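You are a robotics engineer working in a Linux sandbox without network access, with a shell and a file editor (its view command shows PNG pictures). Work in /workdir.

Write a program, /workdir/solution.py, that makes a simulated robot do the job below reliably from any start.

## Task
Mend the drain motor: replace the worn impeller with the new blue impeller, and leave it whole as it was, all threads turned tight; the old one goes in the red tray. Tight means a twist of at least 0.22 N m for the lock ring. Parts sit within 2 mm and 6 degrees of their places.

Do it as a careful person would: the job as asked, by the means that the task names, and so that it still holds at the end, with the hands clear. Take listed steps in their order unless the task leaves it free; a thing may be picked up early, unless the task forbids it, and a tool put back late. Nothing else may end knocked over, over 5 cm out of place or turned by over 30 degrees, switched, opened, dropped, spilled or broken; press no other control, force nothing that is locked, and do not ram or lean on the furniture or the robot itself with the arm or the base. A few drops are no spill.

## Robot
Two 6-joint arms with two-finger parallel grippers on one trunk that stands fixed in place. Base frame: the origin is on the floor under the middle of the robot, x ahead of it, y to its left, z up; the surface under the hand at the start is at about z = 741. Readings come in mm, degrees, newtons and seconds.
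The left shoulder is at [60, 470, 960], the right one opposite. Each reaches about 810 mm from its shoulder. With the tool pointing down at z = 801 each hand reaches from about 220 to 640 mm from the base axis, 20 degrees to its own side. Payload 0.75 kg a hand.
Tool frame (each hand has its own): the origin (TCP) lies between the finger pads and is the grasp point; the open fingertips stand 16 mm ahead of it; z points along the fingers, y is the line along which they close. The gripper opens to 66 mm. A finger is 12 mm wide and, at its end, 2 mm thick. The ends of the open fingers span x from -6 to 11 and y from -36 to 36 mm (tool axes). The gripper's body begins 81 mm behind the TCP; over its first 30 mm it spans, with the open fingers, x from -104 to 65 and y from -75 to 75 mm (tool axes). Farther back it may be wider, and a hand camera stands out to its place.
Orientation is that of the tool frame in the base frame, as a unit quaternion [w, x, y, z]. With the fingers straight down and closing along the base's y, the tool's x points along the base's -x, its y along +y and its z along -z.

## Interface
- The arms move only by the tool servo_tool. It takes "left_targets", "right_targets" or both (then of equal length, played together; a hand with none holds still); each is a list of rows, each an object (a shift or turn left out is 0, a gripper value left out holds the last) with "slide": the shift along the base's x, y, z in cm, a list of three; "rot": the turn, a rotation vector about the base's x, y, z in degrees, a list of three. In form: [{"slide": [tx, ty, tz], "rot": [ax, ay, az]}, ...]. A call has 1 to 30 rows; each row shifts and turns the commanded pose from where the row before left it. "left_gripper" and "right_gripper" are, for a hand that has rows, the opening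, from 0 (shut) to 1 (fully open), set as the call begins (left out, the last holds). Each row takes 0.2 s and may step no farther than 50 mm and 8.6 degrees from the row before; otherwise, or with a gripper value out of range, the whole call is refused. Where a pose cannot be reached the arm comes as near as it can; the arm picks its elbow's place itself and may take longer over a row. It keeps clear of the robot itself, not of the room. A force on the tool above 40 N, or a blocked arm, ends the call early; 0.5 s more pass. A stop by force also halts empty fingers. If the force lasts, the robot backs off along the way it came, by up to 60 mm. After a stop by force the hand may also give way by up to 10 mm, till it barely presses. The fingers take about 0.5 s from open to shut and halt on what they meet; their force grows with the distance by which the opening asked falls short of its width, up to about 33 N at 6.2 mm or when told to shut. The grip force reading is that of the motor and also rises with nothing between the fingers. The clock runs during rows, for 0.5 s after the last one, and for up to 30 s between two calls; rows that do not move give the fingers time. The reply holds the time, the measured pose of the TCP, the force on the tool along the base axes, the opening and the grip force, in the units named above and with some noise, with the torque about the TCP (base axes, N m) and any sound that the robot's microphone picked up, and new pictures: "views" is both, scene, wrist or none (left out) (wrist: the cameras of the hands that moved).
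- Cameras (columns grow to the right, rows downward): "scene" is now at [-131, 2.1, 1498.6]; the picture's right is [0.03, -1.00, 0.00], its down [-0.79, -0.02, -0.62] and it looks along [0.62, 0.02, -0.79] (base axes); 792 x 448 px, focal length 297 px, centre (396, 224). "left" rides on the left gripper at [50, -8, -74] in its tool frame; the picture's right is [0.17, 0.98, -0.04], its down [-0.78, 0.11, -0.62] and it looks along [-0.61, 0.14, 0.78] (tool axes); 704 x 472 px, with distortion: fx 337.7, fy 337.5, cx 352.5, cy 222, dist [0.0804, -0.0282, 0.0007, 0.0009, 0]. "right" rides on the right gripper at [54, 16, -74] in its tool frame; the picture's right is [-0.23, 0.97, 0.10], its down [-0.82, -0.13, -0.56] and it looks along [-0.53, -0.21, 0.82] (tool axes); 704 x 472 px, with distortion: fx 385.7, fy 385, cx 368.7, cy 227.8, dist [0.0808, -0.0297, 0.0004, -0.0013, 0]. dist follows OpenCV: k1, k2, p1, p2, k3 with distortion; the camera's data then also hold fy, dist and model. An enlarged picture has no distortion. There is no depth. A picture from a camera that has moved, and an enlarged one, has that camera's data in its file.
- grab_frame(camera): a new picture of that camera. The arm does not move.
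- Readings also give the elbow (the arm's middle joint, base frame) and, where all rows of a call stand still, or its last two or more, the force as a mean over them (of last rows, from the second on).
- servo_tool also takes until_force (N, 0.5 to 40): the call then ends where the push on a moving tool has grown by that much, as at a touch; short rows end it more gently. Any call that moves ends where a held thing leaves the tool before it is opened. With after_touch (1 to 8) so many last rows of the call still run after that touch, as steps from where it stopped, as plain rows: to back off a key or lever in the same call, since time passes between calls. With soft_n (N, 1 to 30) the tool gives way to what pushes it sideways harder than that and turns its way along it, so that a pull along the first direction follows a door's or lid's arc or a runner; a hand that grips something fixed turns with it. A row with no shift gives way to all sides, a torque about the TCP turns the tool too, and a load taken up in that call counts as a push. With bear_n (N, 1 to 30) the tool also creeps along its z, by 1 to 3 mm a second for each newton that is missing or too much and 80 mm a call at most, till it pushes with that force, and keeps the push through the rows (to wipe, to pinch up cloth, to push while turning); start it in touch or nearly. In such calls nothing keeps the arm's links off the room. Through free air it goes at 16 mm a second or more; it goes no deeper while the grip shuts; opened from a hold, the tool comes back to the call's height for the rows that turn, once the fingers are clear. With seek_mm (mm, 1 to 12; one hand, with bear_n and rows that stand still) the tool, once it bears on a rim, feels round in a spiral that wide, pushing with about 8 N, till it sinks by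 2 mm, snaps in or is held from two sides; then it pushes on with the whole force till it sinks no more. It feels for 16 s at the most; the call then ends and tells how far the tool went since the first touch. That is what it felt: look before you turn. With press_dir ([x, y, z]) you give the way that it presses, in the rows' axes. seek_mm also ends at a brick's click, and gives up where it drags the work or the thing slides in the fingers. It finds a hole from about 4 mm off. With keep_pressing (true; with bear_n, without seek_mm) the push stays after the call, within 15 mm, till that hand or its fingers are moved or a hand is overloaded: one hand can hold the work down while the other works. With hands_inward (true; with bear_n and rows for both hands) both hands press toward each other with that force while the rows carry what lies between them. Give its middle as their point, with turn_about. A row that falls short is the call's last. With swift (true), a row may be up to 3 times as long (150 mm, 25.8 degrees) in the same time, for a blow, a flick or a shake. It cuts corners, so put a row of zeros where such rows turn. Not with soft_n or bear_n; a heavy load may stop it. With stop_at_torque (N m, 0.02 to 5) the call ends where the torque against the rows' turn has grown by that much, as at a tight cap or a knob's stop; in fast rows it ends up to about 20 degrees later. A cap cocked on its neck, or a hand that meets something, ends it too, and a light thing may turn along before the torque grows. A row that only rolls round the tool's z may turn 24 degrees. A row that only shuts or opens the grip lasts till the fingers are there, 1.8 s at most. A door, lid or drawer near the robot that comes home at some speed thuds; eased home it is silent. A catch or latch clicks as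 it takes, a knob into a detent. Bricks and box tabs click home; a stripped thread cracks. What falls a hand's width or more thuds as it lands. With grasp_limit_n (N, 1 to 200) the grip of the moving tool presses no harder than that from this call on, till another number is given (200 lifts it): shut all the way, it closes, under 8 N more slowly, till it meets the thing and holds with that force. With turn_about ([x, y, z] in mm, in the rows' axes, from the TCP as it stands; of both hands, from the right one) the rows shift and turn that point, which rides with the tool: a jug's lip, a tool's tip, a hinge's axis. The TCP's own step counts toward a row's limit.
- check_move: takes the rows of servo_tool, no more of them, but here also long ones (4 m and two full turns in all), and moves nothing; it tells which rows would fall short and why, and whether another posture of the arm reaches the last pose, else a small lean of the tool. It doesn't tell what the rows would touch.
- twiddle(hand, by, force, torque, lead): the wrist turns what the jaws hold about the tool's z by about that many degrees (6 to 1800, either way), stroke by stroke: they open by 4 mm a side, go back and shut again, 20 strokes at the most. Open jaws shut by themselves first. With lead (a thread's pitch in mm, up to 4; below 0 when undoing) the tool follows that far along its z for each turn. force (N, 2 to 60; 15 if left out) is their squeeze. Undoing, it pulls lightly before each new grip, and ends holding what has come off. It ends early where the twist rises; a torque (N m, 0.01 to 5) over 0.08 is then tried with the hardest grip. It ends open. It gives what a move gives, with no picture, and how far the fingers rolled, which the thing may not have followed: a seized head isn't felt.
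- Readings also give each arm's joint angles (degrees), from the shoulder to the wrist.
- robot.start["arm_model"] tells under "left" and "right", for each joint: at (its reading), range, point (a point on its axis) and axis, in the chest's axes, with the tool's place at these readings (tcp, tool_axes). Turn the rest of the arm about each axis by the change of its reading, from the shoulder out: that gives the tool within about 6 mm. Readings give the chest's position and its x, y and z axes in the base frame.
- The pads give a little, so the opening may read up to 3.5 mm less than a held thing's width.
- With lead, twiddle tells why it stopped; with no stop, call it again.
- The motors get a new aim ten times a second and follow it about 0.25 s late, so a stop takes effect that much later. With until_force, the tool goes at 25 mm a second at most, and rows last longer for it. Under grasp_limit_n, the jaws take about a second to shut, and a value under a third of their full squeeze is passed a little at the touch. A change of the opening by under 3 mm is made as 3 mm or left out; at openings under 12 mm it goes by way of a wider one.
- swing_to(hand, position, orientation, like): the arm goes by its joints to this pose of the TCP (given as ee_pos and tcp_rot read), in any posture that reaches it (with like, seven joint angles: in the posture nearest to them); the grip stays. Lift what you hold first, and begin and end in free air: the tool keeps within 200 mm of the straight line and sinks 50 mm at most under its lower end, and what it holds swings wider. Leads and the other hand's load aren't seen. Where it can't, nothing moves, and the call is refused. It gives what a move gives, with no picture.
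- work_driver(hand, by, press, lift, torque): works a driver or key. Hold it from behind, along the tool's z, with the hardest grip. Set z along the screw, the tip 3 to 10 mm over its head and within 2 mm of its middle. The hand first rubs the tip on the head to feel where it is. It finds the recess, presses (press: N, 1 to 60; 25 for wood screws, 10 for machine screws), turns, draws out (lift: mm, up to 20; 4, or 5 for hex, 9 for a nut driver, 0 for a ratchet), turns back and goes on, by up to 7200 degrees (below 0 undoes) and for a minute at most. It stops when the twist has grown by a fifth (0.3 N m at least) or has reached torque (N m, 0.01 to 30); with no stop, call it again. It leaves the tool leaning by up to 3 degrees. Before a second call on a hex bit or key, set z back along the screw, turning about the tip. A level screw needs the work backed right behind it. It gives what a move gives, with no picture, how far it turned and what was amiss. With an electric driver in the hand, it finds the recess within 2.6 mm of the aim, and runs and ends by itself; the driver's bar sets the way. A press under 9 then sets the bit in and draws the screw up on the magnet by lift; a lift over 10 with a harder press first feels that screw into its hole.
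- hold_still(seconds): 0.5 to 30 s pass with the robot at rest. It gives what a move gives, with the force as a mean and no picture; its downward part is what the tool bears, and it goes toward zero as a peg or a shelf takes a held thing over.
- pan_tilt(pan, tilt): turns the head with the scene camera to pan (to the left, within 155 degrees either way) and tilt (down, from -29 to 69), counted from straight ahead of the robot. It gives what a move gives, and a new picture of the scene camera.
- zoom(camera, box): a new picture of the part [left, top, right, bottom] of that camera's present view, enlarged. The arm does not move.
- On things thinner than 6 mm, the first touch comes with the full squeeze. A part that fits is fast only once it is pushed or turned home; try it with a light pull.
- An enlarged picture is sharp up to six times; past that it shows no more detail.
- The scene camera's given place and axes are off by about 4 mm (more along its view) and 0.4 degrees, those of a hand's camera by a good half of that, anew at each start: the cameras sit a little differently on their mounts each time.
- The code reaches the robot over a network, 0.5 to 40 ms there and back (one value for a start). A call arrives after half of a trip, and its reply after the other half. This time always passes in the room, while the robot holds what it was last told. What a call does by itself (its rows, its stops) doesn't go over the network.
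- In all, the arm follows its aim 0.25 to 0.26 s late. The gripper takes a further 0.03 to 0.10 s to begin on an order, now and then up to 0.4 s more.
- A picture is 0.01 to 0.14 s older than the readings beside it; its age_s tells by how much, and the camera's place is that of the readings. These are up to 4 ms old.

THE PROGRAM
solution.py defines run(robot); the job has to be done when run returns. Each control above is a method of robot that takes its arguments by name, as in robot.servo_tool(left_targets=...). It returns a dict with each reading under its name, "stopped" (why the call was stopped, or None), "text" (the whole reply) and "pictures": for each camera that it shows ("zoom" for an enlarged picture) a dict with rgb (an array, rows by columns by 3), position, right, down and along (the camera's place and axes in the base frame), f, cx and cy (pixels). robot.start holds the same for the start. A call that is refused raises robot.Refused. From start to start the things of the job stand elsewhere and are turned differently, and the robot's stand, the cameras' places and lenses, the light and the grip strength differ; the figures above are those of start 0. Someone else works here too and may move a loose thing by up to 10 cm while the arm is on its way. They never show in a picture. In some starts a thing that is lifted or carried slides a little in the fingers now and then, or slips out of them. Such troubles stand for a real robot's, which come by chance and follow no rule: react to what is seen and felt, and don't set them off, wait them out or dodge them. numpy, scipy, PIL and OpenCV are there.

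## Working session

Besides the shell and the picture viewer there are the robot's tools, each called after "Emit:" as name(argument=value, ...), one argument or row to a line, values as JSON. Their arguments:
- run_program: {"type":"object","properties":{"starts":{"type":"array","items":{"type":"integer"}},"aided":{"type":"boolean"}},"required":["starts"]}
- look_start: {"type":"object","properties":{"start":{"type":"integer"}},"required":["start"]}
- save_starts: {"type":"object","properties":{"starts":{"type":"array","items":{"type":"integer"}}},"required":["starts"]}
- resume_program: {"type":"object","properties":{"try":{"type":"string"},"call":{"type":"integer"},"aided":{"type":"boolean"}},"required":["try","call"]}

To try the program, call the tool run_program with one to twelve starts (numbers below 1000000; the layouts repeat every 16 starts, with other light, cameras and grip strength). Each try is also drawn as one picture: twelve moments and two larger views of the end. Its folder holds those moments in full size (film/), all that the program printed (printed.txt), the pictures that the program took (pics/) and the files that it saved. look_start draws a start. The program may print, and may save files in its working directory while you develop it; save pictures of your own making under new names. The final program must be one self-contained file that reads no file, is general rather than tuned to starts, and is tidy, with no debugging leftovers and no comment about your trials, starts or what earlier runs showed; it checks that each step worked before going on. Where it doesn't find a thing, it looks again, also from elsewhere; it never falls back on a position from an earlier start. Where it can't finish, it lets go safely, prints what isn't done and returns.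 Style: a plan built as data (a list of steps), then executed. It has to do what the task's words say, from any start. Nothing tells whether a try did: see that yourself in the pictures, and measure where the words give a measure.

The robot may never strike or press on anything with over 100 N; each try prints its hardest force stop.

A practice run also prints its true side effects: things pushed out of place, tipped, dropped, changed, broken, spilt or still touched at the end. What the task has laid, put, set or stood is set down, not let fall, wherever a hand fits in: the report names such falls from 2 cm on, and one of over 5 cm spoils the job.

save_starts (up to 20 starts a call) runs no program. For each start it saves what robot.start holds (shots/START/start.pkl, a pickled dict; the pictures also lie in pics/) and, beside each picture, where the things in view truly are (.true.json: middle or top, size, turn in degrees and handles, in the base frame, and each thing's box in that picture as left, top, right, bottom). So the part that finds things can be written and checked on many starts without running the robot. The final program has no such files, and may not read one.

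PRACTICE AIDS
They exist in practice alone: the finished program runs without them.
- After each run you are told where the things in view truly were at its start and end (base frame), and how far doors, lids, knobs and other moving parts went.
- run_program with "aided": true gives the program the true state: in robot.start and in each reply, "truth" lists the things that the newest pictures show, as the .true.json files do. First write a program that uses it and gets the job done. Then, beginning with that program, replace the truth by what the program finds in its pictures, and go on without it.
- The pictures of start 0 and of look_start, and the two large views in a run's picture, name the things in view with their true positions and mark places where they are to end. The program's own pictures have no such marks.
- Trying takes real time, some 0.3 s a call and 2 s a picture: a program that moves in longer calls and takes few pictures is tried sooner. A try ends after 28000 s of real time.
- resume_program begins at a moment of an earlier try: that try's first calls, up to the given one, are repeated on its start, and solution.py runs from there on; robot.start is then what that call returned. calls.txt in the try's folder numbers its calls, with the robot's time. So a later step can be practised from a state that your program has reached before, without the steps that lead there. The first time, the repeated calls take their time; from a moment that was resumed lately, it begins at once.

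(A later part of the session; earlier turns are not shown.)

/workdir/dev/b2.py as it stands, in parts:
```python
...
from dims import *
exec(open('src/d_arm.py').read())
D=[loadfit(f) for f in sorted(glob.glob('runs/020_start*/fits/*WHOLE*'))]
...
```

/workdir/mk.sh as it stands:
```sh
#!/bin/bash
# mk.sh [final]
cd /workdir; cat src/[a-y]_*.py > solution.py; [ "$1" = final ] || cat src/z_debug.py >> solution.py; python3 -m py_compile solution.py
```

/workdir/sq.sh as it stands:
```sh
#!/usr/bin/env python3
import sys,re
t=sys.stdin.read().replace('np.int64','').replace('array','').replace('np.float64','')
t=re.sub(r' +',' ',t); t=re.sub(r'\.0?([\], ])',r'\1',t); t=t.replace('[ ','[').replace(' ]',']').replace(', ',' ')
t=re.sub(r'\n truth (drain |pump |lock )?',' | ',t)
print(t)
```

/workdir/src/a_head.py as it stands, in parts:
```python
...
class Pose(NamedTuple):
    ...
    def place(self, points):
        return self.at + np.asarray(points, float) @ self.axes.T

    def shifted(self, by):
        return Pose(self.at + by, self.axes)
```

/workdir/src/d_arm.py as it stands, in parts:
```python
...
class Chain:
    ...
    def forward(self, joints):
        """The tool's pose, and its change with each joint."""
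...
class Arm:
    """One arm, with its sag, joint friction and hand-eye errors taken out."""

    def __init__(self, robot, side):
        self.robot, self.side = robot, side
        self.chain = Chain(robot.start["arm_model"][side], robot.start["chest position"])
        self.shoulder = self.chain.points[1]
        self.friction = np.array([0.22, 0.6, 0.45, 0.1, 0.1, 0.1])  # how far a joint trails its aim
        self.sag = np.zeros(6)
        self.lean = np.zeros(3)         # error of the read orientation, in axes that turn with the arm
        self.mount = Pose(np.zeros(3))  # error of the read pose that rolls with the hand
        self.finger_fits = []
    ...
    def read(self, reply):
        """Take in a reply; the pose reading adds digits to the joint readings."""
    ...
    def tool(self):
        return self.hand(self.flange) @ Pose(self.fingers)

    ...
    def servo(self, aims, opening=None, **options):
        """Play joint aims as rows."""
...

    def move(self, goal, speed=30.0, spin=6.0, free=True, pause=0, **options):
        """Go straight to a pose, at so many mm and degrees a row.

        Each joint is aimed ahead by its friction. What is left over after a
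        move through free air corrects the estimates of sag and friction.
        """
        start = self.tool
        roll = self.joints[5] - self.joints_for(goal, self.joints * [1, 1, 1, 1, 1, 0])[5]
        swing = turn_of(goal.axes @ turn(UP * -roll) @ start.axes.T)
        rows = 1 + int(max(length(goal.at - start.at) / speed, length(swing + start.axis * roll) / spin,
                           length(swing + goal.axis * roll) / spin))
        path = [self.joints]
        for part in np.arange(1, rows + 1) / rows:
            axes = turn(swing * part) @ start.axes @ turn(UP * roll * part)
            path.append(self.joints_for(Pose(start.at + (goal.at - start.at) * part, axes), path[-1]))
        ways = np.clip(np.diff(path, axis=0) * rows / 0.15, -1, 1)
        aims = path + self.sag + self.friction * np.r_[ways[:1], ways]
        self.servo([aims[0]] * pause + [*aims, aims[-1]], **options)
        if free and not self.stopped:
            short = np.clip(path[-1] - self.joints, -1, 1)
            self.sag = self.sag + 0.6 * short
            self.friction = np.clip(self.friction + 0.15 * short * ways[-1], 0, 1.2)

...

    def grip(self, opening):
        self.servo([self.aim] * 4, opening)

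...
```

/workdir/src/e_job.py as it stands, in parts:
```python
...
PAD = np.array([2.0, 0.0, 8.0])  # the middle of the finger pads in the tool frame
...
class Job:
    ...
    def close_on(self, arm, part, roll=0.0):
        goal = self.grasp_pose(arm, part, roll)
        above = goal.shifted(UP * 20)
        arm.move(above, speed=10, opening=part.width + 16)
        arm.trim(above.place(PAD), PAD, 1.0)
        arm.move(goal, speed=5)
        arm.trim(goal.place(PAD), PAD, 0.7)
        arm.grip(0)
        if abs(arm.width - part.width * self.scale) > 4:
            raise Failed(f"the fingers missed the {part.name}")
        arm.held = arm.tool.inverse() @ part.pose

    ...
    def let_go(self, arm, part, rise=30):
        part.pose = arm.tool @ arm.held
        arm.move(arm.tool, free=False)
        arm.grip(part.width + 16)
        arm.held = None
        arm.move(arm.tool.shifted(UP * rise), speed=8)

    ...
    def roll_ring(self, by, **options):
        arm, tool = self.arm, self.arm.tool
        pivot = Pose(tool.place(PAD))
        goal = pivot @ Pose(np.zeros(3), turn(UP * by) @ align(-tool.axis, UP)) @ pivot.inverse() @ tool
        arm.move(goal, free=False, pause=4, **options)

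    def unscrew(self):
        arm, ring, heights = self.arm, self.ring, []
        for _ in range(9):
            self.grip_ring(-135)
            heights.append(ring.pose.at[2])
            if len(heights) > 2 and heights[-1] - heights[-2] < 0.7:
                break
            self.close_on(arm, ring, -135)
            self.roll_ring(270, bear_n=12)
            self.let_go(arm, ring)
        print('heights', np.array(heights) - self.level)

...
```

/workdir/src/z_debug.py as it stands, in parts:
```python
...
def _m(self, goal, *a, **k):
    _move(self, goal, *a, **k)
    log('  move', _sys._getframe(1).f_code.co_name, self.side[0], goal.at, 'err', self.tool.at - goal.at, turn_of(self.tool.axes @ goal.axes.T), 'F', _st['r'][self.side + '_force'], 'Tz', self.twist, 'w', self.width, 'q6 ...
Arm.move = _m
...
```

Emit:
run_program(
  starts=[0],
  aided=true,
)

```text
start 0: the program ran to its end; ended at 210 s after 103 calls; force stops 0; side effects: none; picture: runs/021_start0/film.png
truly, at the start (base frame, mm): drain motor middle [390.0, 101.0, 786.0], turned -80.0 degrees; blue impeller middle [516.0, -56.0, 768.0], turned -17.0 degrees; pump cover middle [390.0, 101.0, 833.0], turned -80.0 degrees; lock ring middle [390.0, 101.0, 819.0], turned -80.0 degrees; worn impeller middle [390.0, 101.0, 818.0], turned -80.0 degrees; scrap top [388.0, -94.0, 755.0], turned -19.0 degrees; red tray middle [388.0, -94.0, 762.0], turned -19.0 degrees; drain motor parts board middle [381.0, 61.0, 751.0], turned -93.0 degrees; drain motor leaflet middle [705.0, 67.0, 873.0], turned -92.0 degrees
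truly, at the end (base frame, mm): drain motor middle [391.0, 99.0, 786.0], turned -80.0 degrees; blue impeller middle [516.0, -57.0, 768.0], turned -17.0 degrees; pump cover middle [391.0, 99.0, 836.0], turned -82.0 degrees; lock ring middle [352.0, 29.0, 763.0], turned -178.0 degrees; scrap top [388.0, -94.0, 755.0], turned -19.0 degrees; drain motor parts board middle [381.0, 60.0, 751.0], turned -93.0 degrees; red tray middle [388.0, -94.0, 762.0], turned -19.0 degrees; drain motor leaflet middle [705.0, 67.0, 873.0], turned -92.0 degrees
CAL [389.5  98.2 751.7] 0.9767 lean [-0.4  0.8  1.1] mount [-1.  -0.4 -3. ] worst 1.3
Traceback (most recent call last):
  File "solution.py", line 859, in run
    try: _run(_Robot(robot))
         ~~~~^^^^^^^^^^^^^^^
  File "solution.py", line 814, in run
    step()
    ~~~~^^
  File "solution.py", line 743, in unscrew
    self.grip_ring(-135)
    ~~~~~~~~~~~~~~^^^^^^
  File "solution.py", line 731, in grip_ring
    ring.pose = self.see(arm.look(), RING, ring.pose, ring.name, tilt=0.5)
                ~~~~~~~~^^^^^^^^^^^^^^^^^^^^^^^^^^^^^^^^^^^^^^^^^^^^^^^^^^
  File "solution.py", line 645, in see
    raise Failed(f"the {name} is not seen where it should be")
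<run_path>.Failed: the lock ring is not seen where it should be
```

```bash
cd /workdir && sed -n '/STEP unscrew/,$p' runs/021_start0/log.txt | grep -v -e Fingers -e "move travel" -e "move close_on"| ./sq.sh | cut -c1-200
```

```text
17 STEP unscrew
19 fit 14 RING 0.61 [389.8 98.1 812.7] d [0.3 -0 0.4] tilt [-0.1 -0.5]
23 trim 3 [-0 -1.4 5.8] [0.4 -0.5 3.8]
29 trim 5 [-1.5 1.7 0.4] [-0.2 0.6 -1.9]
31 TRUE lock ring [390 101 820] 43 0
32 TRUE blue impeller [516 -57 768] -17 0
32 TRUE lock ring [390 101 820] -169 0
32 move roll_ring l [389.6 100.3 830] err [0.2 -0.8 -1.6] [-0.1 -1.6 0] F [-8.8 8.4 13.4] Tz -0.13 w 53.8 q6 135
33 move let_go l [389.7 99.5 828.4] err [-0.3 -0.3 -0.8] [-0.4 -1.5 0.3] F [-2.7 3.5 16] Tz -0.04 w 54.1 q6 137
35 move let_go l [389.3 99.4 857.8] err [-1.4 3.9 -16.4] [0.7 -0.7 0.2] F [0.8 -0.3 -3] Tz 0.01 w 66 q6 137
38 fit 15 RING 0.69 [390.1 98 814.1] d [0.1 0.8 3] tilt [-0.2 -0.5]
41 trim 2 [0.5 -1.8 -6.4] [-0.4 -0.5 -7.2]
48 trim 6 [0.7 -1.8 -1.5] [0.3 0.5 -4]
50 TRUE lock ring [390 101 821] -46 0
51 TRUE drain motor [390 100 786] -80 0
51 TRUE pump cover [390 100 833] -80 0
51 TRUE lock ring [390 100 822] 101 0
51 TRUE worn impeller [390 100 818] -80 0
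51 move roll_ring l [390 100.1 829.4] err [-0 -0.9 -1.5] [0.2 -1.7 -0.1] F [-10.4 11 13.2] Tz -0.1 w 53.8 q6 136
52 move let_go l [390 99.2 827.9] err [-0.3 -0.4 -0.5] [0.2 -1.2 0.2] F [-3.5 4.3 15.7] Tz 0.02 w 53.8 q6 137
54 move let_go l [392.3 95.9 852.9] err [-0.8 1.4 -14.6] [0.7 -1.2 0.1] F [0 0.4 -2.6] Tz 0 w 65.8 q6 138
55 TRUE drain motor [391 100 786] -80 0
55 TRUE pump cover [391 100 833] -80 0
55 TRUE lock ring [391 100 822] 47 0
55 TRUE worn impeller [391 100 818] -80 0
57 fit 16 RING 0.59 [390.2 97.8 815.1] d [0 0.8 2.5] tilt [0 -0.6]
61 trim 3 [1.7 -0.3 -6.2] [0.6 -0 -6.5]
63 trim 1 [1.1 -2.1 -2.1] [-0.1 -0.3 -2.7]
65 TRUE lock ring [391 100 822] 170 0
66 TRUE lock ring [391 100 823] -43 0
66 move roll_ring l [390.1 99.9 831.6] err [0.2 -1.2 -1.5] [0.1 -2.3 -0.3] F [-12.8 14.4 13.2] Tz -0.18 w 54.1 q6 141
67 move let_go l [390.3 98.7 830.1] err [-0.5 -0.4 -0.6] [0.3 -1.6 0.1] F [-2 3.4 14] Tz -0.04 w 54.1 q6 143
69 move let_go l [392.4 95.1 858.2] err [-1.6 1.4 -8.8] [0.4 -1.4 0.1] F [0.1 0.5 -3] Tz 0 w 66 q6 145
70 TRUE lock ring [391 100 823] -78 0
72 fit 17 RING 0.46 [390.4 97.4 816.3] d [-0.5 0.7 2.7] tilt [-0.1 -0.8]
75 trim 2 [1.6 -0.5 -4.2] [0.3 0.4 -5.9]
82 trim 6 [1.7 -1.1 -1.2] [0 -0.1 -4.8]
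84 TRUE lock ring [391 100 824] 46 0
85 TRUE lock ring [391 100 824] -168 0
85 move roll_ring l [390.2 99.6 830.8] err [0.2 -0.8 -2] [0.2 -2 -0.8] F [-11.3 12.1 13] Tz -0.14 w 53.8 q6 137
86 move let_go l [390.4 98.8 828.8] err [-0.2 -0.2 -0.7] [-0.2 -1.6 0.1] F [-3.3 3.3 13.8] Tz 0.03 w 53.8 q6 138
88 move let_go l [390 98.8 858.3] err [-0.4 2.2 -11] [0.5 -1.4 0.2] F [0.2 0.1 -3.9] Tz 0 w 65.8 q6 140
91 fit 18 RING 0.44 [390.7 97.4 817.7] d [0.1 0.9 3.4] tilt [-0.2 -0.8]
92 trim 0 [0.3 0.4 -4.6] [0.3 0.4 -4.6]
94 trim 1 [0.9 -2.1 -0.3] [-0.3 -0.5 -1.3]
95 TRUE lock ring [391 100 824] -169 0
96 TRUE lock ring [391 99 825] -46 1
97 TRUE lock ring [391 99 825] 101 3
97 move roll_ring l [390.4 99.3 835.5] err [0.5 -0.9 -0] [-0.2 -2.3 -0.1] F [-11.4 13.7 13.6] Tz -0.13 w 53.8 q6 136
98 TRUE lock ring [391 99 826] 101 4
98 move let_go l [390.8 98.4 835.5] err [-0.9 -0.3 0.8] [0 -1.5 0.2] F [-2.9 3.1 13.9] Tz -0.05 w 53.8 q6 137
99 TRUE lock ring [392 100 824] 104 0
100 TRUE drain motor [391 99 786] -80 0
100 TRUE pump cover [385 86 839] -67 60
100 TRUE lock ring [381 75 840] 120 78
100 TRUE worn impeller [391 100 818] -80 1
100 move let_go l [393.2 96.1 863] err [-1.3 2.2 -9.3] [0.1 -1.7 0.1] F [2.2 -3.2 -2.3] Tz -0.01 w 65.8 q6 139
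101 TRUE pump cover [391 99 836] -82 11
101 TRUE lock ring [352 29 763] -178 172
103 fit 19 RING 0.13 [395.9 92.9 815.3] d [4.5 -3 -2.5] tilt [-1.2 -1.9]
103 Traceback (most recent call last):
 File "solution.py" line 859 in run
 try: _run(_Robot(robot))
 ~~~~^^^^^^^^^^^^^^^
 File "solution.py" line 814 in run
 step()
 ~~~~^^
 File "solution.py" line 743 in unscrew
 self.grip_ring(-135)
 ~~~~~~~~~~~~~~^^^^^^
 File "solution.py" line 731 in grip_ring
 ring.pose = self.see(arm.look() RING ring.pose ring.name tilt=0.5)
 ~~~~~~~~^^^^^^^^^^^^^^^^^^^^^^^^^^^^^^^^^^^^^^^^^^^^^^^^^^
 File "solution.py" line 645 in see
 raise Failed(f"the {name} is not seen where it should be")
<run_path>.Failed: the lock ring is not seen where it should be
```

View /workdir/runs/021_start0/film.png

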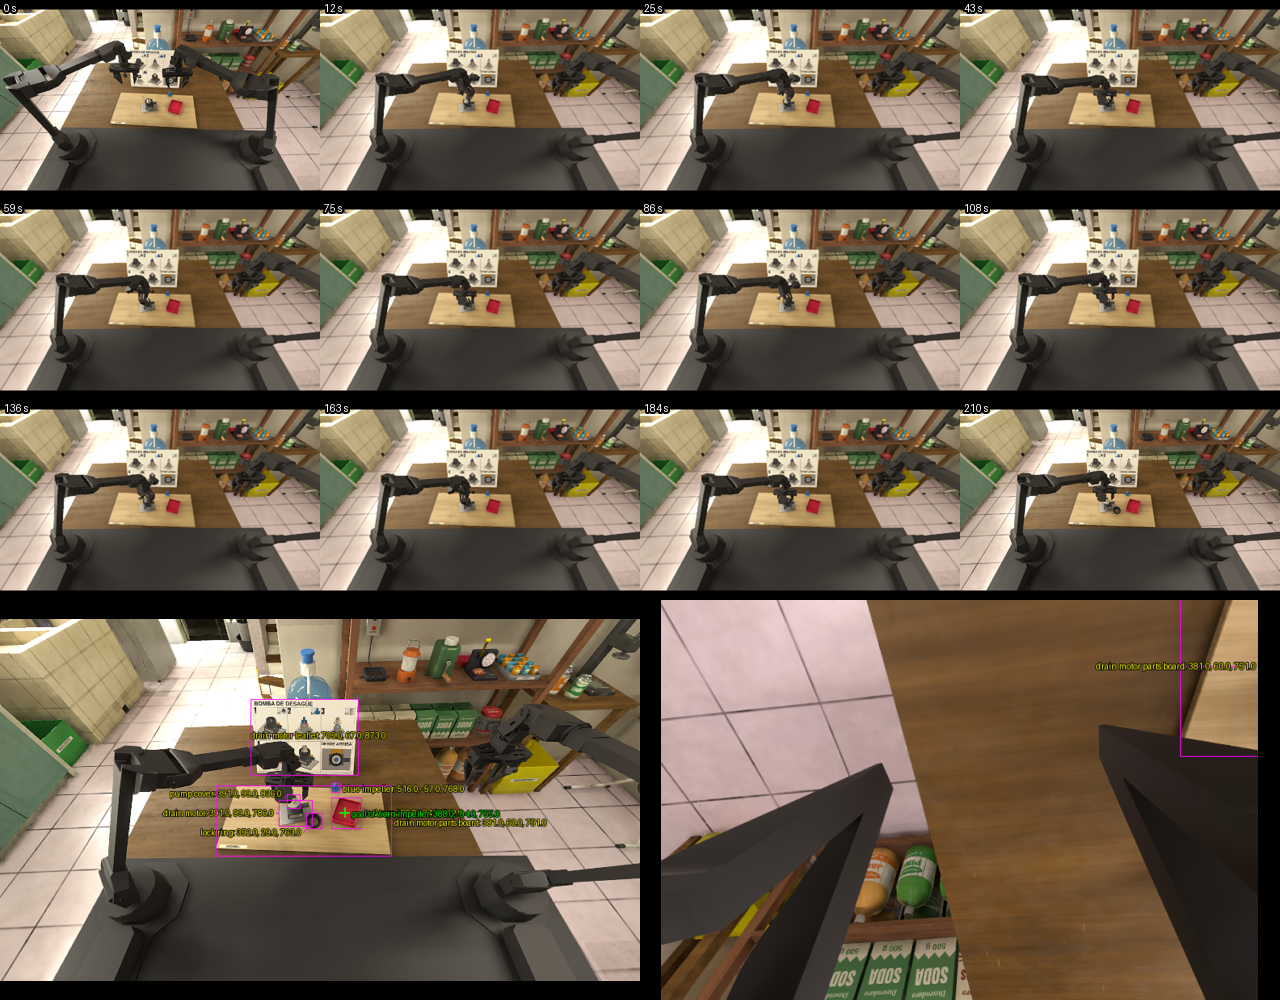

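```bash
cd /workdir/src && python3 - <<'E'
t=open('d_arm.py').read()
t=t.replace("free=True, pause=0, **options):","free=True, push=0.0, **options):")
t=t.replace("""        aims = path + self.sag + self.friction * np.r_[ways[:1], ways]
        self.servo([aims[0]] * pause + [*aims, aims[-1]], **options)
""","""        ways = np.r_[ways[:1], ways]
        slack = np.clip(self.aim - self.joints - self.sag, -self.friction - 0.1, self.friction + 0.1)
        aims = path + self.sag + self.friction * ways + slack * (1 - np.abs(ways))
        if push:
            lever = np.degrees(self.chain.forward(self.joints)[1][2, 1:3])
            aims[:, 1:3] = (path + self.sag)[:, 1:3] - push * lever / self.STIFFNESS - np.sign(lever) * self.friction[1:3]
        self.servo([*np.linspace(self.aim, aims[0], 5 if push else 2)[1:-1], *aims, aims[-1]], **options)
""")
t=t.replace("self.sag = self.sag + 0.6 * short","self.sag = self.sag + short * [0.4, 0.6, 0.6, 0.3, 0.3, 0.3]")
t=t.replace('''taken out."""
''','''taken out."""
    STIFFNESS = 3500.0  # of shoulder and elbow, in N mm per degree
''')
t=t.replace("""    def grip(self""","""    def relax(self):
        \"\"\"Stop pushing on whatever the hand touches.\"\"\"
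        self.servo(np.linspace(self.aim, self.joints + self.sag, 4)[1:])

    def grip(self""")
open('d_arm.py','w').write(t)
t=open('e_job.py').read()
t=t.replace("arm.move(arm.tool, free=False)","arm.relax()").replace("free=False, pause=4,","free=False,").replace("self.roll_ring(270, bear_n=12)","self.roll_ring(270, push=5 if heights[1:] else 12)")
t=t.replace("""        arm.move(goal, speed=5)
        arm.trim""","""        arm.move(arm.tool.shifted(goal.place(PAD) - arm.tool.place(PAD)), speed=5)
        arm.trim""")
open('e_job.py','w').write(t)
t=open('z_debug.py').read()
t=t.replace("'Tz', self.twist","'T', *_st['r'][self.side + '_wrist_torque']")
open('z_debug.py','w').write(t)
E
cd ..; ./mk.sh; python3 dev/show.py runs/021_start0/fits/*RING*
```

```text
(no output)
```

Emit:
run_program(
  starts=[0],
  aided=true,
)

```text
start 0: the program ran to its end; ended at 177 s after 96 calls; force stops 3, the hardest at 49 N; side effects: none; picture: runs/022_start0/film.png
truly, at the start (base frame, mm): drain motor middle [390.0, 101.0, 786.0], turned -80.0 degrees; blue impeller middle [516.0, -56.0, 768.0], turned -17.0 degrees; pump cover middle [390.0, 101.0, 833.0], turned -80.0 degrees; lock ring middle [390.0, 101.0, 819.0], turned -80.0 degrees; worn impeller middle [390.0, 101.0, 818.0], turned -80.0 degrees; scrap top [388.0, -94.0, 755.0], turned -19.0 degrees; red tray middle [388.0, -94.0, 762.0], turned -19.0 degrees; drain motor parts board middle [381.0, 61.0, 751.0], turned -93.0 degrees; drain motor leaflet middle [705.0, 67.0, 873.0], turned -92.0 degrees
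truly, at the end (base frame, mm): drain motor middle [348.0, 234.0, 786.0], turned -91.0 degrees; blue impeller middle [516.0, -56.0, 768.0], turned -17.0 degrees; pump cover middle [348.0, 234.0, 833.0], turned -90.0 degrees; lock ring middle [348.0, 234.0, 823.0], turned 4.0 degrees; scrap top [388.0, -93.0, 755.0], turned -19.0 degrees; drain motor parts board middle [381.0, 61.0, 751.0], turned -93.0 degrees; red tray middle [388.0, -93.0, 762.0], turned -19.0 degrees; drain motor leaflet middle [705.0, 67.0, 873.0], turned -92.0 degrees
CAL [389.7  98.  751.9] 0.9754 lean [-0.5  0.9  0.7] mount [-1.3 -0.2 -3. ] worst 5.1
heights [60.5 62.4 63.7 62.9]
Traceback (most recent call last):
  File "solution.py", line 869, in run
    try: _run(_Robot(robot))
         ~~~~^^^^^^^^^^^^^^^
  File "solution.py", line 824, in run
    step()
    ~~~~^^
  File "solution.py", line 778, in remove_cover
    cover.pose = self.see(arm.look(), COVER, cover.pose, cover.name, within=12, tilt=1)
                 ~~~~~~~~^^^^^^^^^^^^^^^^^^^^^^^^^^^^^^^^^^^^^^^^^^^^^^^^^^^^^^^^^^^^^^
  File "solution.py", line 655, in see
    raise Failed(f"the {name} is not seen where it should be")
<run_path>.Failed: the pump cover is not seen where it should be
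```

View /workdir/pics/m.png

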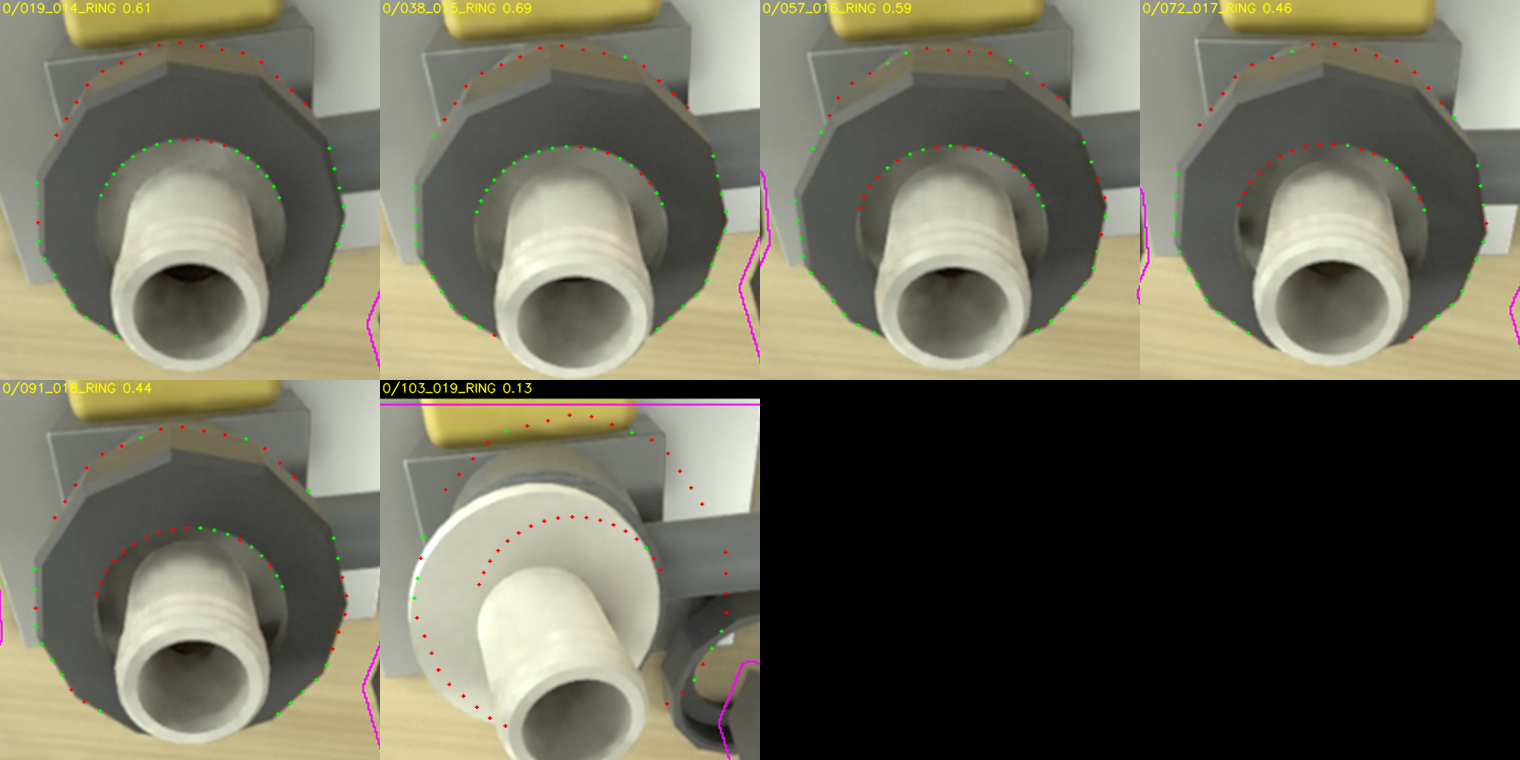

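```bash
cd /workdir && ls && wc -l src/* && cat mk.sh && cat src/a_head.py src/b_shapes.py
```

```text
__pycache__
dev
mk.sh
mont.py
pics
runs
shots
solution.py
sq.sh
src
start0
   81 src/a_head.py
  116 src/b_shapes.py
  174 src/c_vision.py
  189 src/d_arm.py
  264 src/e_job.py
   46 src/z_debug.py
  870 total
#!/bin/bash
# mk.sh [final]
cd /workdir; cat src/[a-y]_*.py > solution.py; [ "$1" = final ] || cat src/z_debug.py >> solution.py; python3 -m py_compile solution.py
"""Replace the worn impeller of the drain motor with the new blue one.

The scene camera finds the things roughly. The hand cameras then measure each
part against an edge model, and the arms close in on what is measured.
Lengths are in mm, angles in degrees, and the frame is the robot's base.
"""
from dataclasses import dataclass
from typing import NamedTuple

import cv2
import numpy as np
from scipy import ndimage
from scipy.optimize import least_squares
from scipy.spatial.transform import Rotation

UP = np.array([0.0, 0.0, 1.0])
TOOL_DOWN = np.diag([-1.0, 1.0, -1.0])
WIDE = 66.0           # full opening of a gripper
BENCH = 750.0         # first guess of the work height, until it is measured
REACH = 588.0         # usable distance from shoulder to wrist
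HAND = 200.0          # distance from wrist to TCP


class Failed(Exception):
    """A step did not have the effect that it should have."""


# ---------------------------------------------------------------- geometry

def turn(vector):
    """Rotation matrix of a rotation vector."""
    return Rotation.from_rotvec(np.radians(vector)).as_matrix()


def turn_of(matrix):
    """Rotation vector of a rotation matrix."""
    return np.degrees(Rotation.from_matrix(matrix).as_rotvec())


def length(vector):
    return np.linalg.norm(vector, axis=-1)


def unit(vector):
    return vector / (length(vector)[..., None] + 1e-12)


def angle(a, b):
    return np.degrees(np.arctan2(length(np.cross(a, b)), a @ b))


def align(a, b):
    """The smallest rotation that takes direction a to direction b."""
    return turn(unit(np.cross(a, b)) * angle(a, b))


def heading(vector):
    return np.degrees(np.arctan2(vector[1], vector[0]))


class Pose(NamedTuple):
    at: np.ndarray
    axes: np.ndarray = np.eye(3)

    @property
    def axis(self):
        return self.axes[:, 2]

    def __matmul__(self, other):
        return Pose(self.at + self.axes @ other.at, self.axes @ other.axes)

    def inverse(self):
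        return Pose(-self.at @ self.axes, self.axes.T)

    def place(self, points):
        return self.at + np.asarray(points, float) @ self.axes.T

    def shifted(self, by):
        return Pose(self.at + by, self.axes)


# ------------------------------------------------------------- edge models
# A model gives points on its edges, a direction at each that crosses the edge
# toward the higher tone, and which of the points the eye can see. A tone is a
# weighting of red, green and blue. Sizes are nominal: the scale is measured.

LIGHT = (0.33, 0.33, 0.33)
DARK = (-0.33, -0.33, -0.33)
WHITE = (-0.3, 0.0, 1.3)
BLUE = (-1.0, 0.0, 1.0)


class Rim(NamedTuple):
    radius: float
    height: float
    outward: int        # +1 where the tone is higher outside the rim, else -1
    side: int = 0       # +1: only the side near the eye shows, -1: only the far side
    flats: int = 0      # the number of sides, where it is a polygon


@dataclass(frozen=True)
class Round:
    """A turned part that stands on the origin with its axis along z."""
    tone: tuple
    rims: tuple
    solids: tuple = ()  # cylinders (radius, bottom, top) that hide edges
    stem: tuple = ()    # a cylinder of high tone whose outline shows

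    @property
    def flats(self):
        return max(rim.flats for rim in self.rims)

    @property
    def middle(self):
        return np.mean([rim.height for rim in self.rims])

    def edges(self, eye):
        pieces = [self._rim(rim, eye) for rim in self.rims]
        if self.stem:
            radius, bottom, top = self.stem
            for side in np.outer([1, -1], unit(np.cross(UP, eye))):
                points = side * radius + np.outer(np.linspace(bottom, top, 8), UP)
                pieces.append((points, np.tile(-side, (8, 1)), np.tile(UP, (8, 1)), np.ones(8, bool)))
        points, across, along, shown = map(np.concatenate, zip(*pieces))
        return points, across, along, shown & ~self._hidden(points, eye)

    @staticmethod
    def _rim(rim, eye):
        count = 48 if rim.radius > 8 else 24
        place = facing = (np.arange(count) + 0.5) * 2 * np.pi / count
        radius = np.full(count, rim.radius)
        if rim.flats:
            pitch = 2 * np.pi / rim.flats
            facing = (place // pitch + 0.5) * pitch
            radius = rim.radius * np.cos(pitch / 2) / np.cos(place - facing)
        points = np.c_[radius * np.cos(place), radius * np.sin(place), np.full(count, rim.height)]
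        out = np.c_[np.cos(facing), np.sin(facing), np.zeros(count)]
        shown = rim.side * ((eye - points) * out).sum(1) >= 0
        return points, out * rim.outward, np.cross(UP, out), shown

    def _hidden(self, points, eye):
        sight = eye - points
        nearest = -(points[:, :2] * sight[:, :2]).sum(1) / (sight[:, :2] ** 2).sum(1)
        hidden = np.zeros(len(points), bool)
        for radius, *ends in self.solids:
            enter, leave = np.sort([(end - points[:, 2]) / sight[:, 2] for end in ends], 0).clip(0)
            step = np.clip(nearest, enter, leave)[:, None]
            hidden |= (leave > 0.002) & (length((points + step * sight)[:, :2]) < radius)
        return hidden


@dataclass(frozen=True)
class Fingers:
    """The two fingers in the tool frame, as the hand's camera sees them."""
    opening: float
    tone = LIGHT
    flats = middle = 0
    LINES = (((-13.17, 3.51, -20), (-1.31, 0.23, 13), (-1, 0, 0), 14),
             ((0.5, -0.12, 16.47), (7, -0.12, 16.44), (0, 0, 1), 10),
             ((10.48, 3.33, 13), (15.49, 14.4, -12), (1, 0, 0), 14))
    CORNERS = ((-1.5, 0, 16.5), (9.5, 0, 16.5), (10, 2.5, 16), (-27, 7.5, -60),
               (-27, 36, -60), (22, 29, -45), (22, 5, -45))

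    def edges(self, eye):
        pieces = []
        for mirror in np.array([[1, 1, 1], [1, -1, 1]]):
            for start, end, across, count in self.LINES:
                points = (np.linspace(start, end, count) + [0, self.opening / 2, 0]) * mirror
                along = np.tile(unit(points[1] - points[0]), (count, 1))
                pieces.append((points, np.tile(across, (count, 1)), along, np.ones(count, bool)))
        return tuple(map(np.concatenate, zip(*pieces)))

    def bodies(self):
        corners = np.add(self.CORNERS, [0, self.opening / 2, 0])
        return corners, corners * [1, -1, 1]


def ring_rims(base):
    return Rim(17.76, base + 17.27, -1, 1), Rim(29.2, base + 15.8, 1, -1, 12), Rim(29.2, base + 0.63, 1, 1, 12)


def spout_rims(base):
    return Rim(8.79, base + 42, 1), Rim(12.06, base + 40.67, -1, -1)


HOUSING_RIMS = Rim(21.0, 71.7, 1, 1), Rim(25.0, 71.0, 1, -1)
IMPELLER_RIMS = Rim(18.5, 0.3, -1, 1), Rim(18.5, 2.0, -1, -1), Rim(6.0, 33.2, -1, -1)

WHOLE_MOTOR = Round(LIGHT, ring_rims(62) + spout_rims(64), ((12, 79, 103), (27.5, 62, 77)))
BARE_MOTOR = Round(LIGHT, HOUSING_RIMS + (Rim(3.0, 70.5, -1),))
OPEN_MOTOR = Round(LIGHT, HOUSING_RIMS, ((6, 52, 86),))
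RING = Round(LIGHT, ring_rims(0), ((12, 17, 44), (27.5, 0, 15)))
COVER = Round(WHITE, spout_rims(0) + (Rim(24.5, 11, -1),), ((12, 11, 39),))
NEW_IMPELLER = Round(BLUE, IMPELLER_RIMS, ((5.5, 2, 32),), (6, 16, 32))
WORN_IMPELLER = Round(DARK, IMPELLER_RIMS, ((5.5, 2, 32),), (6, 16, 32))
```

```bash
cd /workdir && cat src/c_vision.py
```

```text
# ------------------------------------------------------------------ vision

class View:
    """A picture with the place of its camera."""

    def __init__(self, picture):
        axes = np.array([picture["right"], picture["down"], picture["along"]]).T
        self.camera = Pose(np.array(picture["position"], float), Rotation.from_matrix(axes).as_matrix())
        self.focal = np.array([picture["f"], picture.get("fy", picture["f"])])
        self.centre = np.array([picture["cx"], picture["cy"]], float)
        self.distortion = np.array(picture.get("dist", np.zeros(5)), float)
        self.rgb = cv2.GaussianBlur(np.asarray(picture["rgb"], np.float32), (0, 0), 0.8)
        self.clear = np.pad(np.ones(np.subtract(self.rgb.shape[:2], 6), np.uint8), 3)

    def project(self, points):
        local = (np.asarray(points, float) - self.camera.at) @ self.camera.axes
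        depth = np.maximum(local[..., 2], 1.0)
        x, y = local[..., 0] / depth, local[..., 1] / depth
        k1, k2, p1, p2, k3 = self.distortion
        r = np.minimum(x * x + y * y, 2.0)
        gain = 1 + r * (k1 + r * (k2 + r * k3))
        bent = [x * gain + 2 * p1 * x * y + p2 * (r + 2 * x * x),
                y * gain + 2 * p2 * x * y + p1 * (r + 2 * y * y)]
        return np.stack(bent, -1) * self.focal + self.centre

    def pixel_size(self, point):
        return length(point - self.camera.at) / self.focal[0]

    def block(self, points):
        """Leave out of all measurements what lies behind a convex body."""
        hull = cv2.convexHull(self.project(points).clip(-4000, 4000).astype(np.int32))
        cv2.fillConvexPoly(self.clear, hull, 0)
        cv2.polylines(self.clear, [hull], True, 0, 6)

    def outline(self, shape, pose, scale):
        """A model's visible edge points, and their normals in the picture."""
        points, across, along, shown = shape.edges(pose.inverse().place(self.camera.at) / scale)
        points = pose.place(points[shown] * scale)
        pixels = self.project(points)
        across, along = (self.project(points + 0.1 * way[shown] @ pose.axes.T) - pixels for way in (across, along))
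        normals = unit(along[:, ::-1] * [-1, 1])
        return points, normals * np.sign((normals * across).sum(1))[:, None]


def sample(image, pixels, order=1):
    return ndimage.map_coordinates(image, [pixels[..., 1], pixels[..., 0]], order=order, mode="nearest")


def sweep(view, tone, shape, pose, scale, within):
    """Shift a model through a grid of places; give the best contrast and its pose."""
    points, normals = view.outline(shape, pose, scale)
    sight = points.mean(0) - view.camera.at
    step = max(2.0, within / 20 / view.pixel_size(points.mean(0)))
    side = np.arange(-within, within + 0.1, step * view.pixel_size(points.mean(0)))
    deep = np.linspace(-1, 1, 7 if within > 6 else 3) * min(within, 18) * 0.8
    grid = np.stack(np.meshgrid(side, side, deep), -1).reshape(-1, 3) @ align(UP, unit(-sight)).T
    points, normals = points[::2], normals[::2] * (step + 0.5)
    pixels = view.project(points + grid[:, None])
    contrast = sample(tone, pixels + normals, 0) - sample(tone, pixels - normals, 0)
    score = (np.tanh(contrast / 20) * sample(view.clear, pixels, 0)).mean(1)
    return score.max(), pose.shifted(grid[score.argmax()])


def nearest_edges(view, tone, points, normals, span):
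    """The rising edge near each point along its normal, its strength, and whether it is in view."""
    pixels = view.project(points)
    steps = np.arange(-span - 1, span + 1.01, 0.5)
    profile = sample(tone, pixels[:, None] + steps[:, None] * normals[:, None])
    rise, steps = profile[:, 2:] - profile[:, :-2], steps[1:-1]
    best = (rise * np.exp(-0.8 * (steps / span) ** 2)).argmax(1).clip(1, len(steps) - 2)
    before, peak, after = (rise[np.arange(len(best)), best + k] for k in (-1, 0, 1))
    offset = steps[best] + np.clip((before - after) / np.minimum(before - 2 * peak + after, -1e-6), -1, 1) / 4
    clear = sample(view.clear, pixels, 0) > 0
    strength = np.clip((peak - 1.5) / 7, 0, 1) * (clear & (peak >= before) & (peak >= after))
    return pixels + offset[:, None] * normals, strength, clear


def refine(view, tone, shape, pose, scale, prior, spread, spans):
    """Fit a model's edges to the picture's; give the share that agree and the pose."""
    pivot = Pose(UP * shape.middle * scale)
    for span in spans:
        points, normals = view.outline(shape, pose, scale)
        edges, strength, clear = nearest_edges(view, tone, points, normals, span)
        centre = (pose @ pivot).at

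        def misfit(change):
            moved = centre + change[:3] + (points - centre) @ turn(change[3:]).T
            return ((view.project(moved) - edges) * normals).sum(1)

        start = misfit(np.zeros(6))
        slope = np.array([(misfit(nudge * 1e-3) - start) * 1e3 for nudge in np.diag(spread)]).T
        drift = np.r_[centre - (prior @ pivot).at, turn_of(align(prior.axis, pose.axis))] / spread
        change = np.zeros(6)
        for width in np.array([2, 1, 0.7, 0.5, 0.4, 0.4]) * span:
            weight = 4 * strength / (1 + ((start + slope @ change) / width) ** 2) ** 2
            change = np.linalg.solve(slope.T * weight @ slope + np.eye(6), -slope.T @ (weight * start) - drift)
        pose = Pose(centre + (change * spread)[:3], turn((change * spread)[3:]) @ pose.axes) @ pivot.inverse()
    return (np.sqrt(strength) * np.exp(-0.7 * (start + slope @ change) ** 2)).sum() / max(clear.sum(), 30), pose


def locate(view, shape, guess, scale, within=6.0, height=20.0, tilt=5.0, leans=()):
    """Find a model near a guess; give the share of its edges that agree, and its pose.

    within is how far to search; height and tilt tell how uncertain the guess
    is in these; leans are further tilts to try in every direction.
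    """
    tone = view.rgb @ np.float32(shape.tone)
    tries = [guess.axes @ turn(UP * yaw) for yaw in ((0, 10, -10) if shape.flats else (0,))]
    tries += [turn(turn(UP * way)[0] * lean) for lean in leans for way in range(0, 360, 45 if lean < 45 else 20)]
    starts = sorted((sweep(view, tone, shape, Pose(guess.at, axes), scale, within) for axes in tries),
                    key=lambda start: -start[0])
    spread = np.array([within, within, height, tilt, tilt, 10.0 if shape.flats else 0.01])
    fits = [refine(view, tone, shape, pose, scale, Pose(guess.at, pose.axes), spread, spans)
            for pose in [guess] + [pose for _, pose in starts[:3]]
            for spans in ((12, 9, 7, 5, 4, 3, 2, 2), (4, 3, 3, 2, 2))]
    return max(fits, key=lambda fit: fit[0])


class Survey:
    """The bench as a map from above, made from one picture of the scene camera."""
    CELL = 2.0
    AREA = (200.0, 740.0), (-480.0, 520.0)

    def __init__(self, view, level):
        self.view, self.level = view, level
        self.grid = np.stack(np.meshgrid(*(np.arange(*span, self.CELL) for span in self.AREA), [level],
                                         indexing="ij"), -1)[:, :, 0]

    def colours(self, height):
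        pixels = self.view.project(self.grid + UP * height)
        return np.array([sample(self.view.rgb[..., k], pixels) for k in range(3)]) + 8

    def blur(self, image, radius):
        return cv2.GaussianBlur(image.astype(np.float32), (0, 0), radius / self.CELL)

    def peaks(self, score, least):
        """The places of the highest peaks of a score, best first."""
        tops = (score == ndimage.maximum_filter(score, 25)) & (score > least)
        return list(self.grid[tops][np.argsort(-score[tops])][:3])

    def trays(self):
        red, green, blue = self.colours(14)
        redness = np.log(red / np.maximum(green, blue))
        found = []
        for place in self.peaks(self.blur(redness, 20) - self.blur(redness, 70), 0.15):
            near = length(self.grid - place)
            mask = (redness > 0.7 * np.median(redness[near < 25])) & (near < 95)
            labels, _ = ndimage.label(ndimage.binary_opening(ndimage.binary_fill_holes(mask), iterations=3))
            mask = (labels == np.median(labels[near < 25])) & (labels > 0)
            if 7000 < mask.sum() * self.CELL ** 2 < 16000 and near[mask].max() < 92:
                found.append(self.grid[mask].mean(0))
        return found

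    def board(self, tray):
        """Masks of the bare wood of the board that the tray stands on, and of the whole board."""
        colours = np.log(self.colours(0))
        around = colours[:, np.abs(length(self.grid - tray) - 88) < 10]
        wood = np.median(around[:, around[1] > np.median(around[1])], 1)
        smooth = ndimage.morphological_gradient(colours[1], 3) < 0.16
        for _ in range(2):
            off = colours - wood[:, None, None]
            alike = smooth & (np.abs(off[1]) < 0.32) & (np.abs(off - off[1]).max(0) < 0.13)
            labels, _ = ndimage.label(ndimage.binary_opening(alike, iterations=2))
            bare = labels == 1 + np.bincount(labels.ravel(), minlength=2)[1:].argmax()
            wood = np.median(colours[:, bare], 1)
        hull = cv2.convexHull(cv2.findNonZero(bare.astype(np.uint8)))
        return bare, cv2.fillConvexPoly(np.zeros(bare.shape, np.uint8), hull, 1) > 0

    def spots(self, tone, height, radius, region):
        """Places in a region where a thing of that size and tone stands out."""
        image = np.tensordot(tone, self.colours(height), 1)
        return self.peaks((self.blur(image, radius * 0.6) - self.blur(image, radius * 2)) * region, 8)
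```

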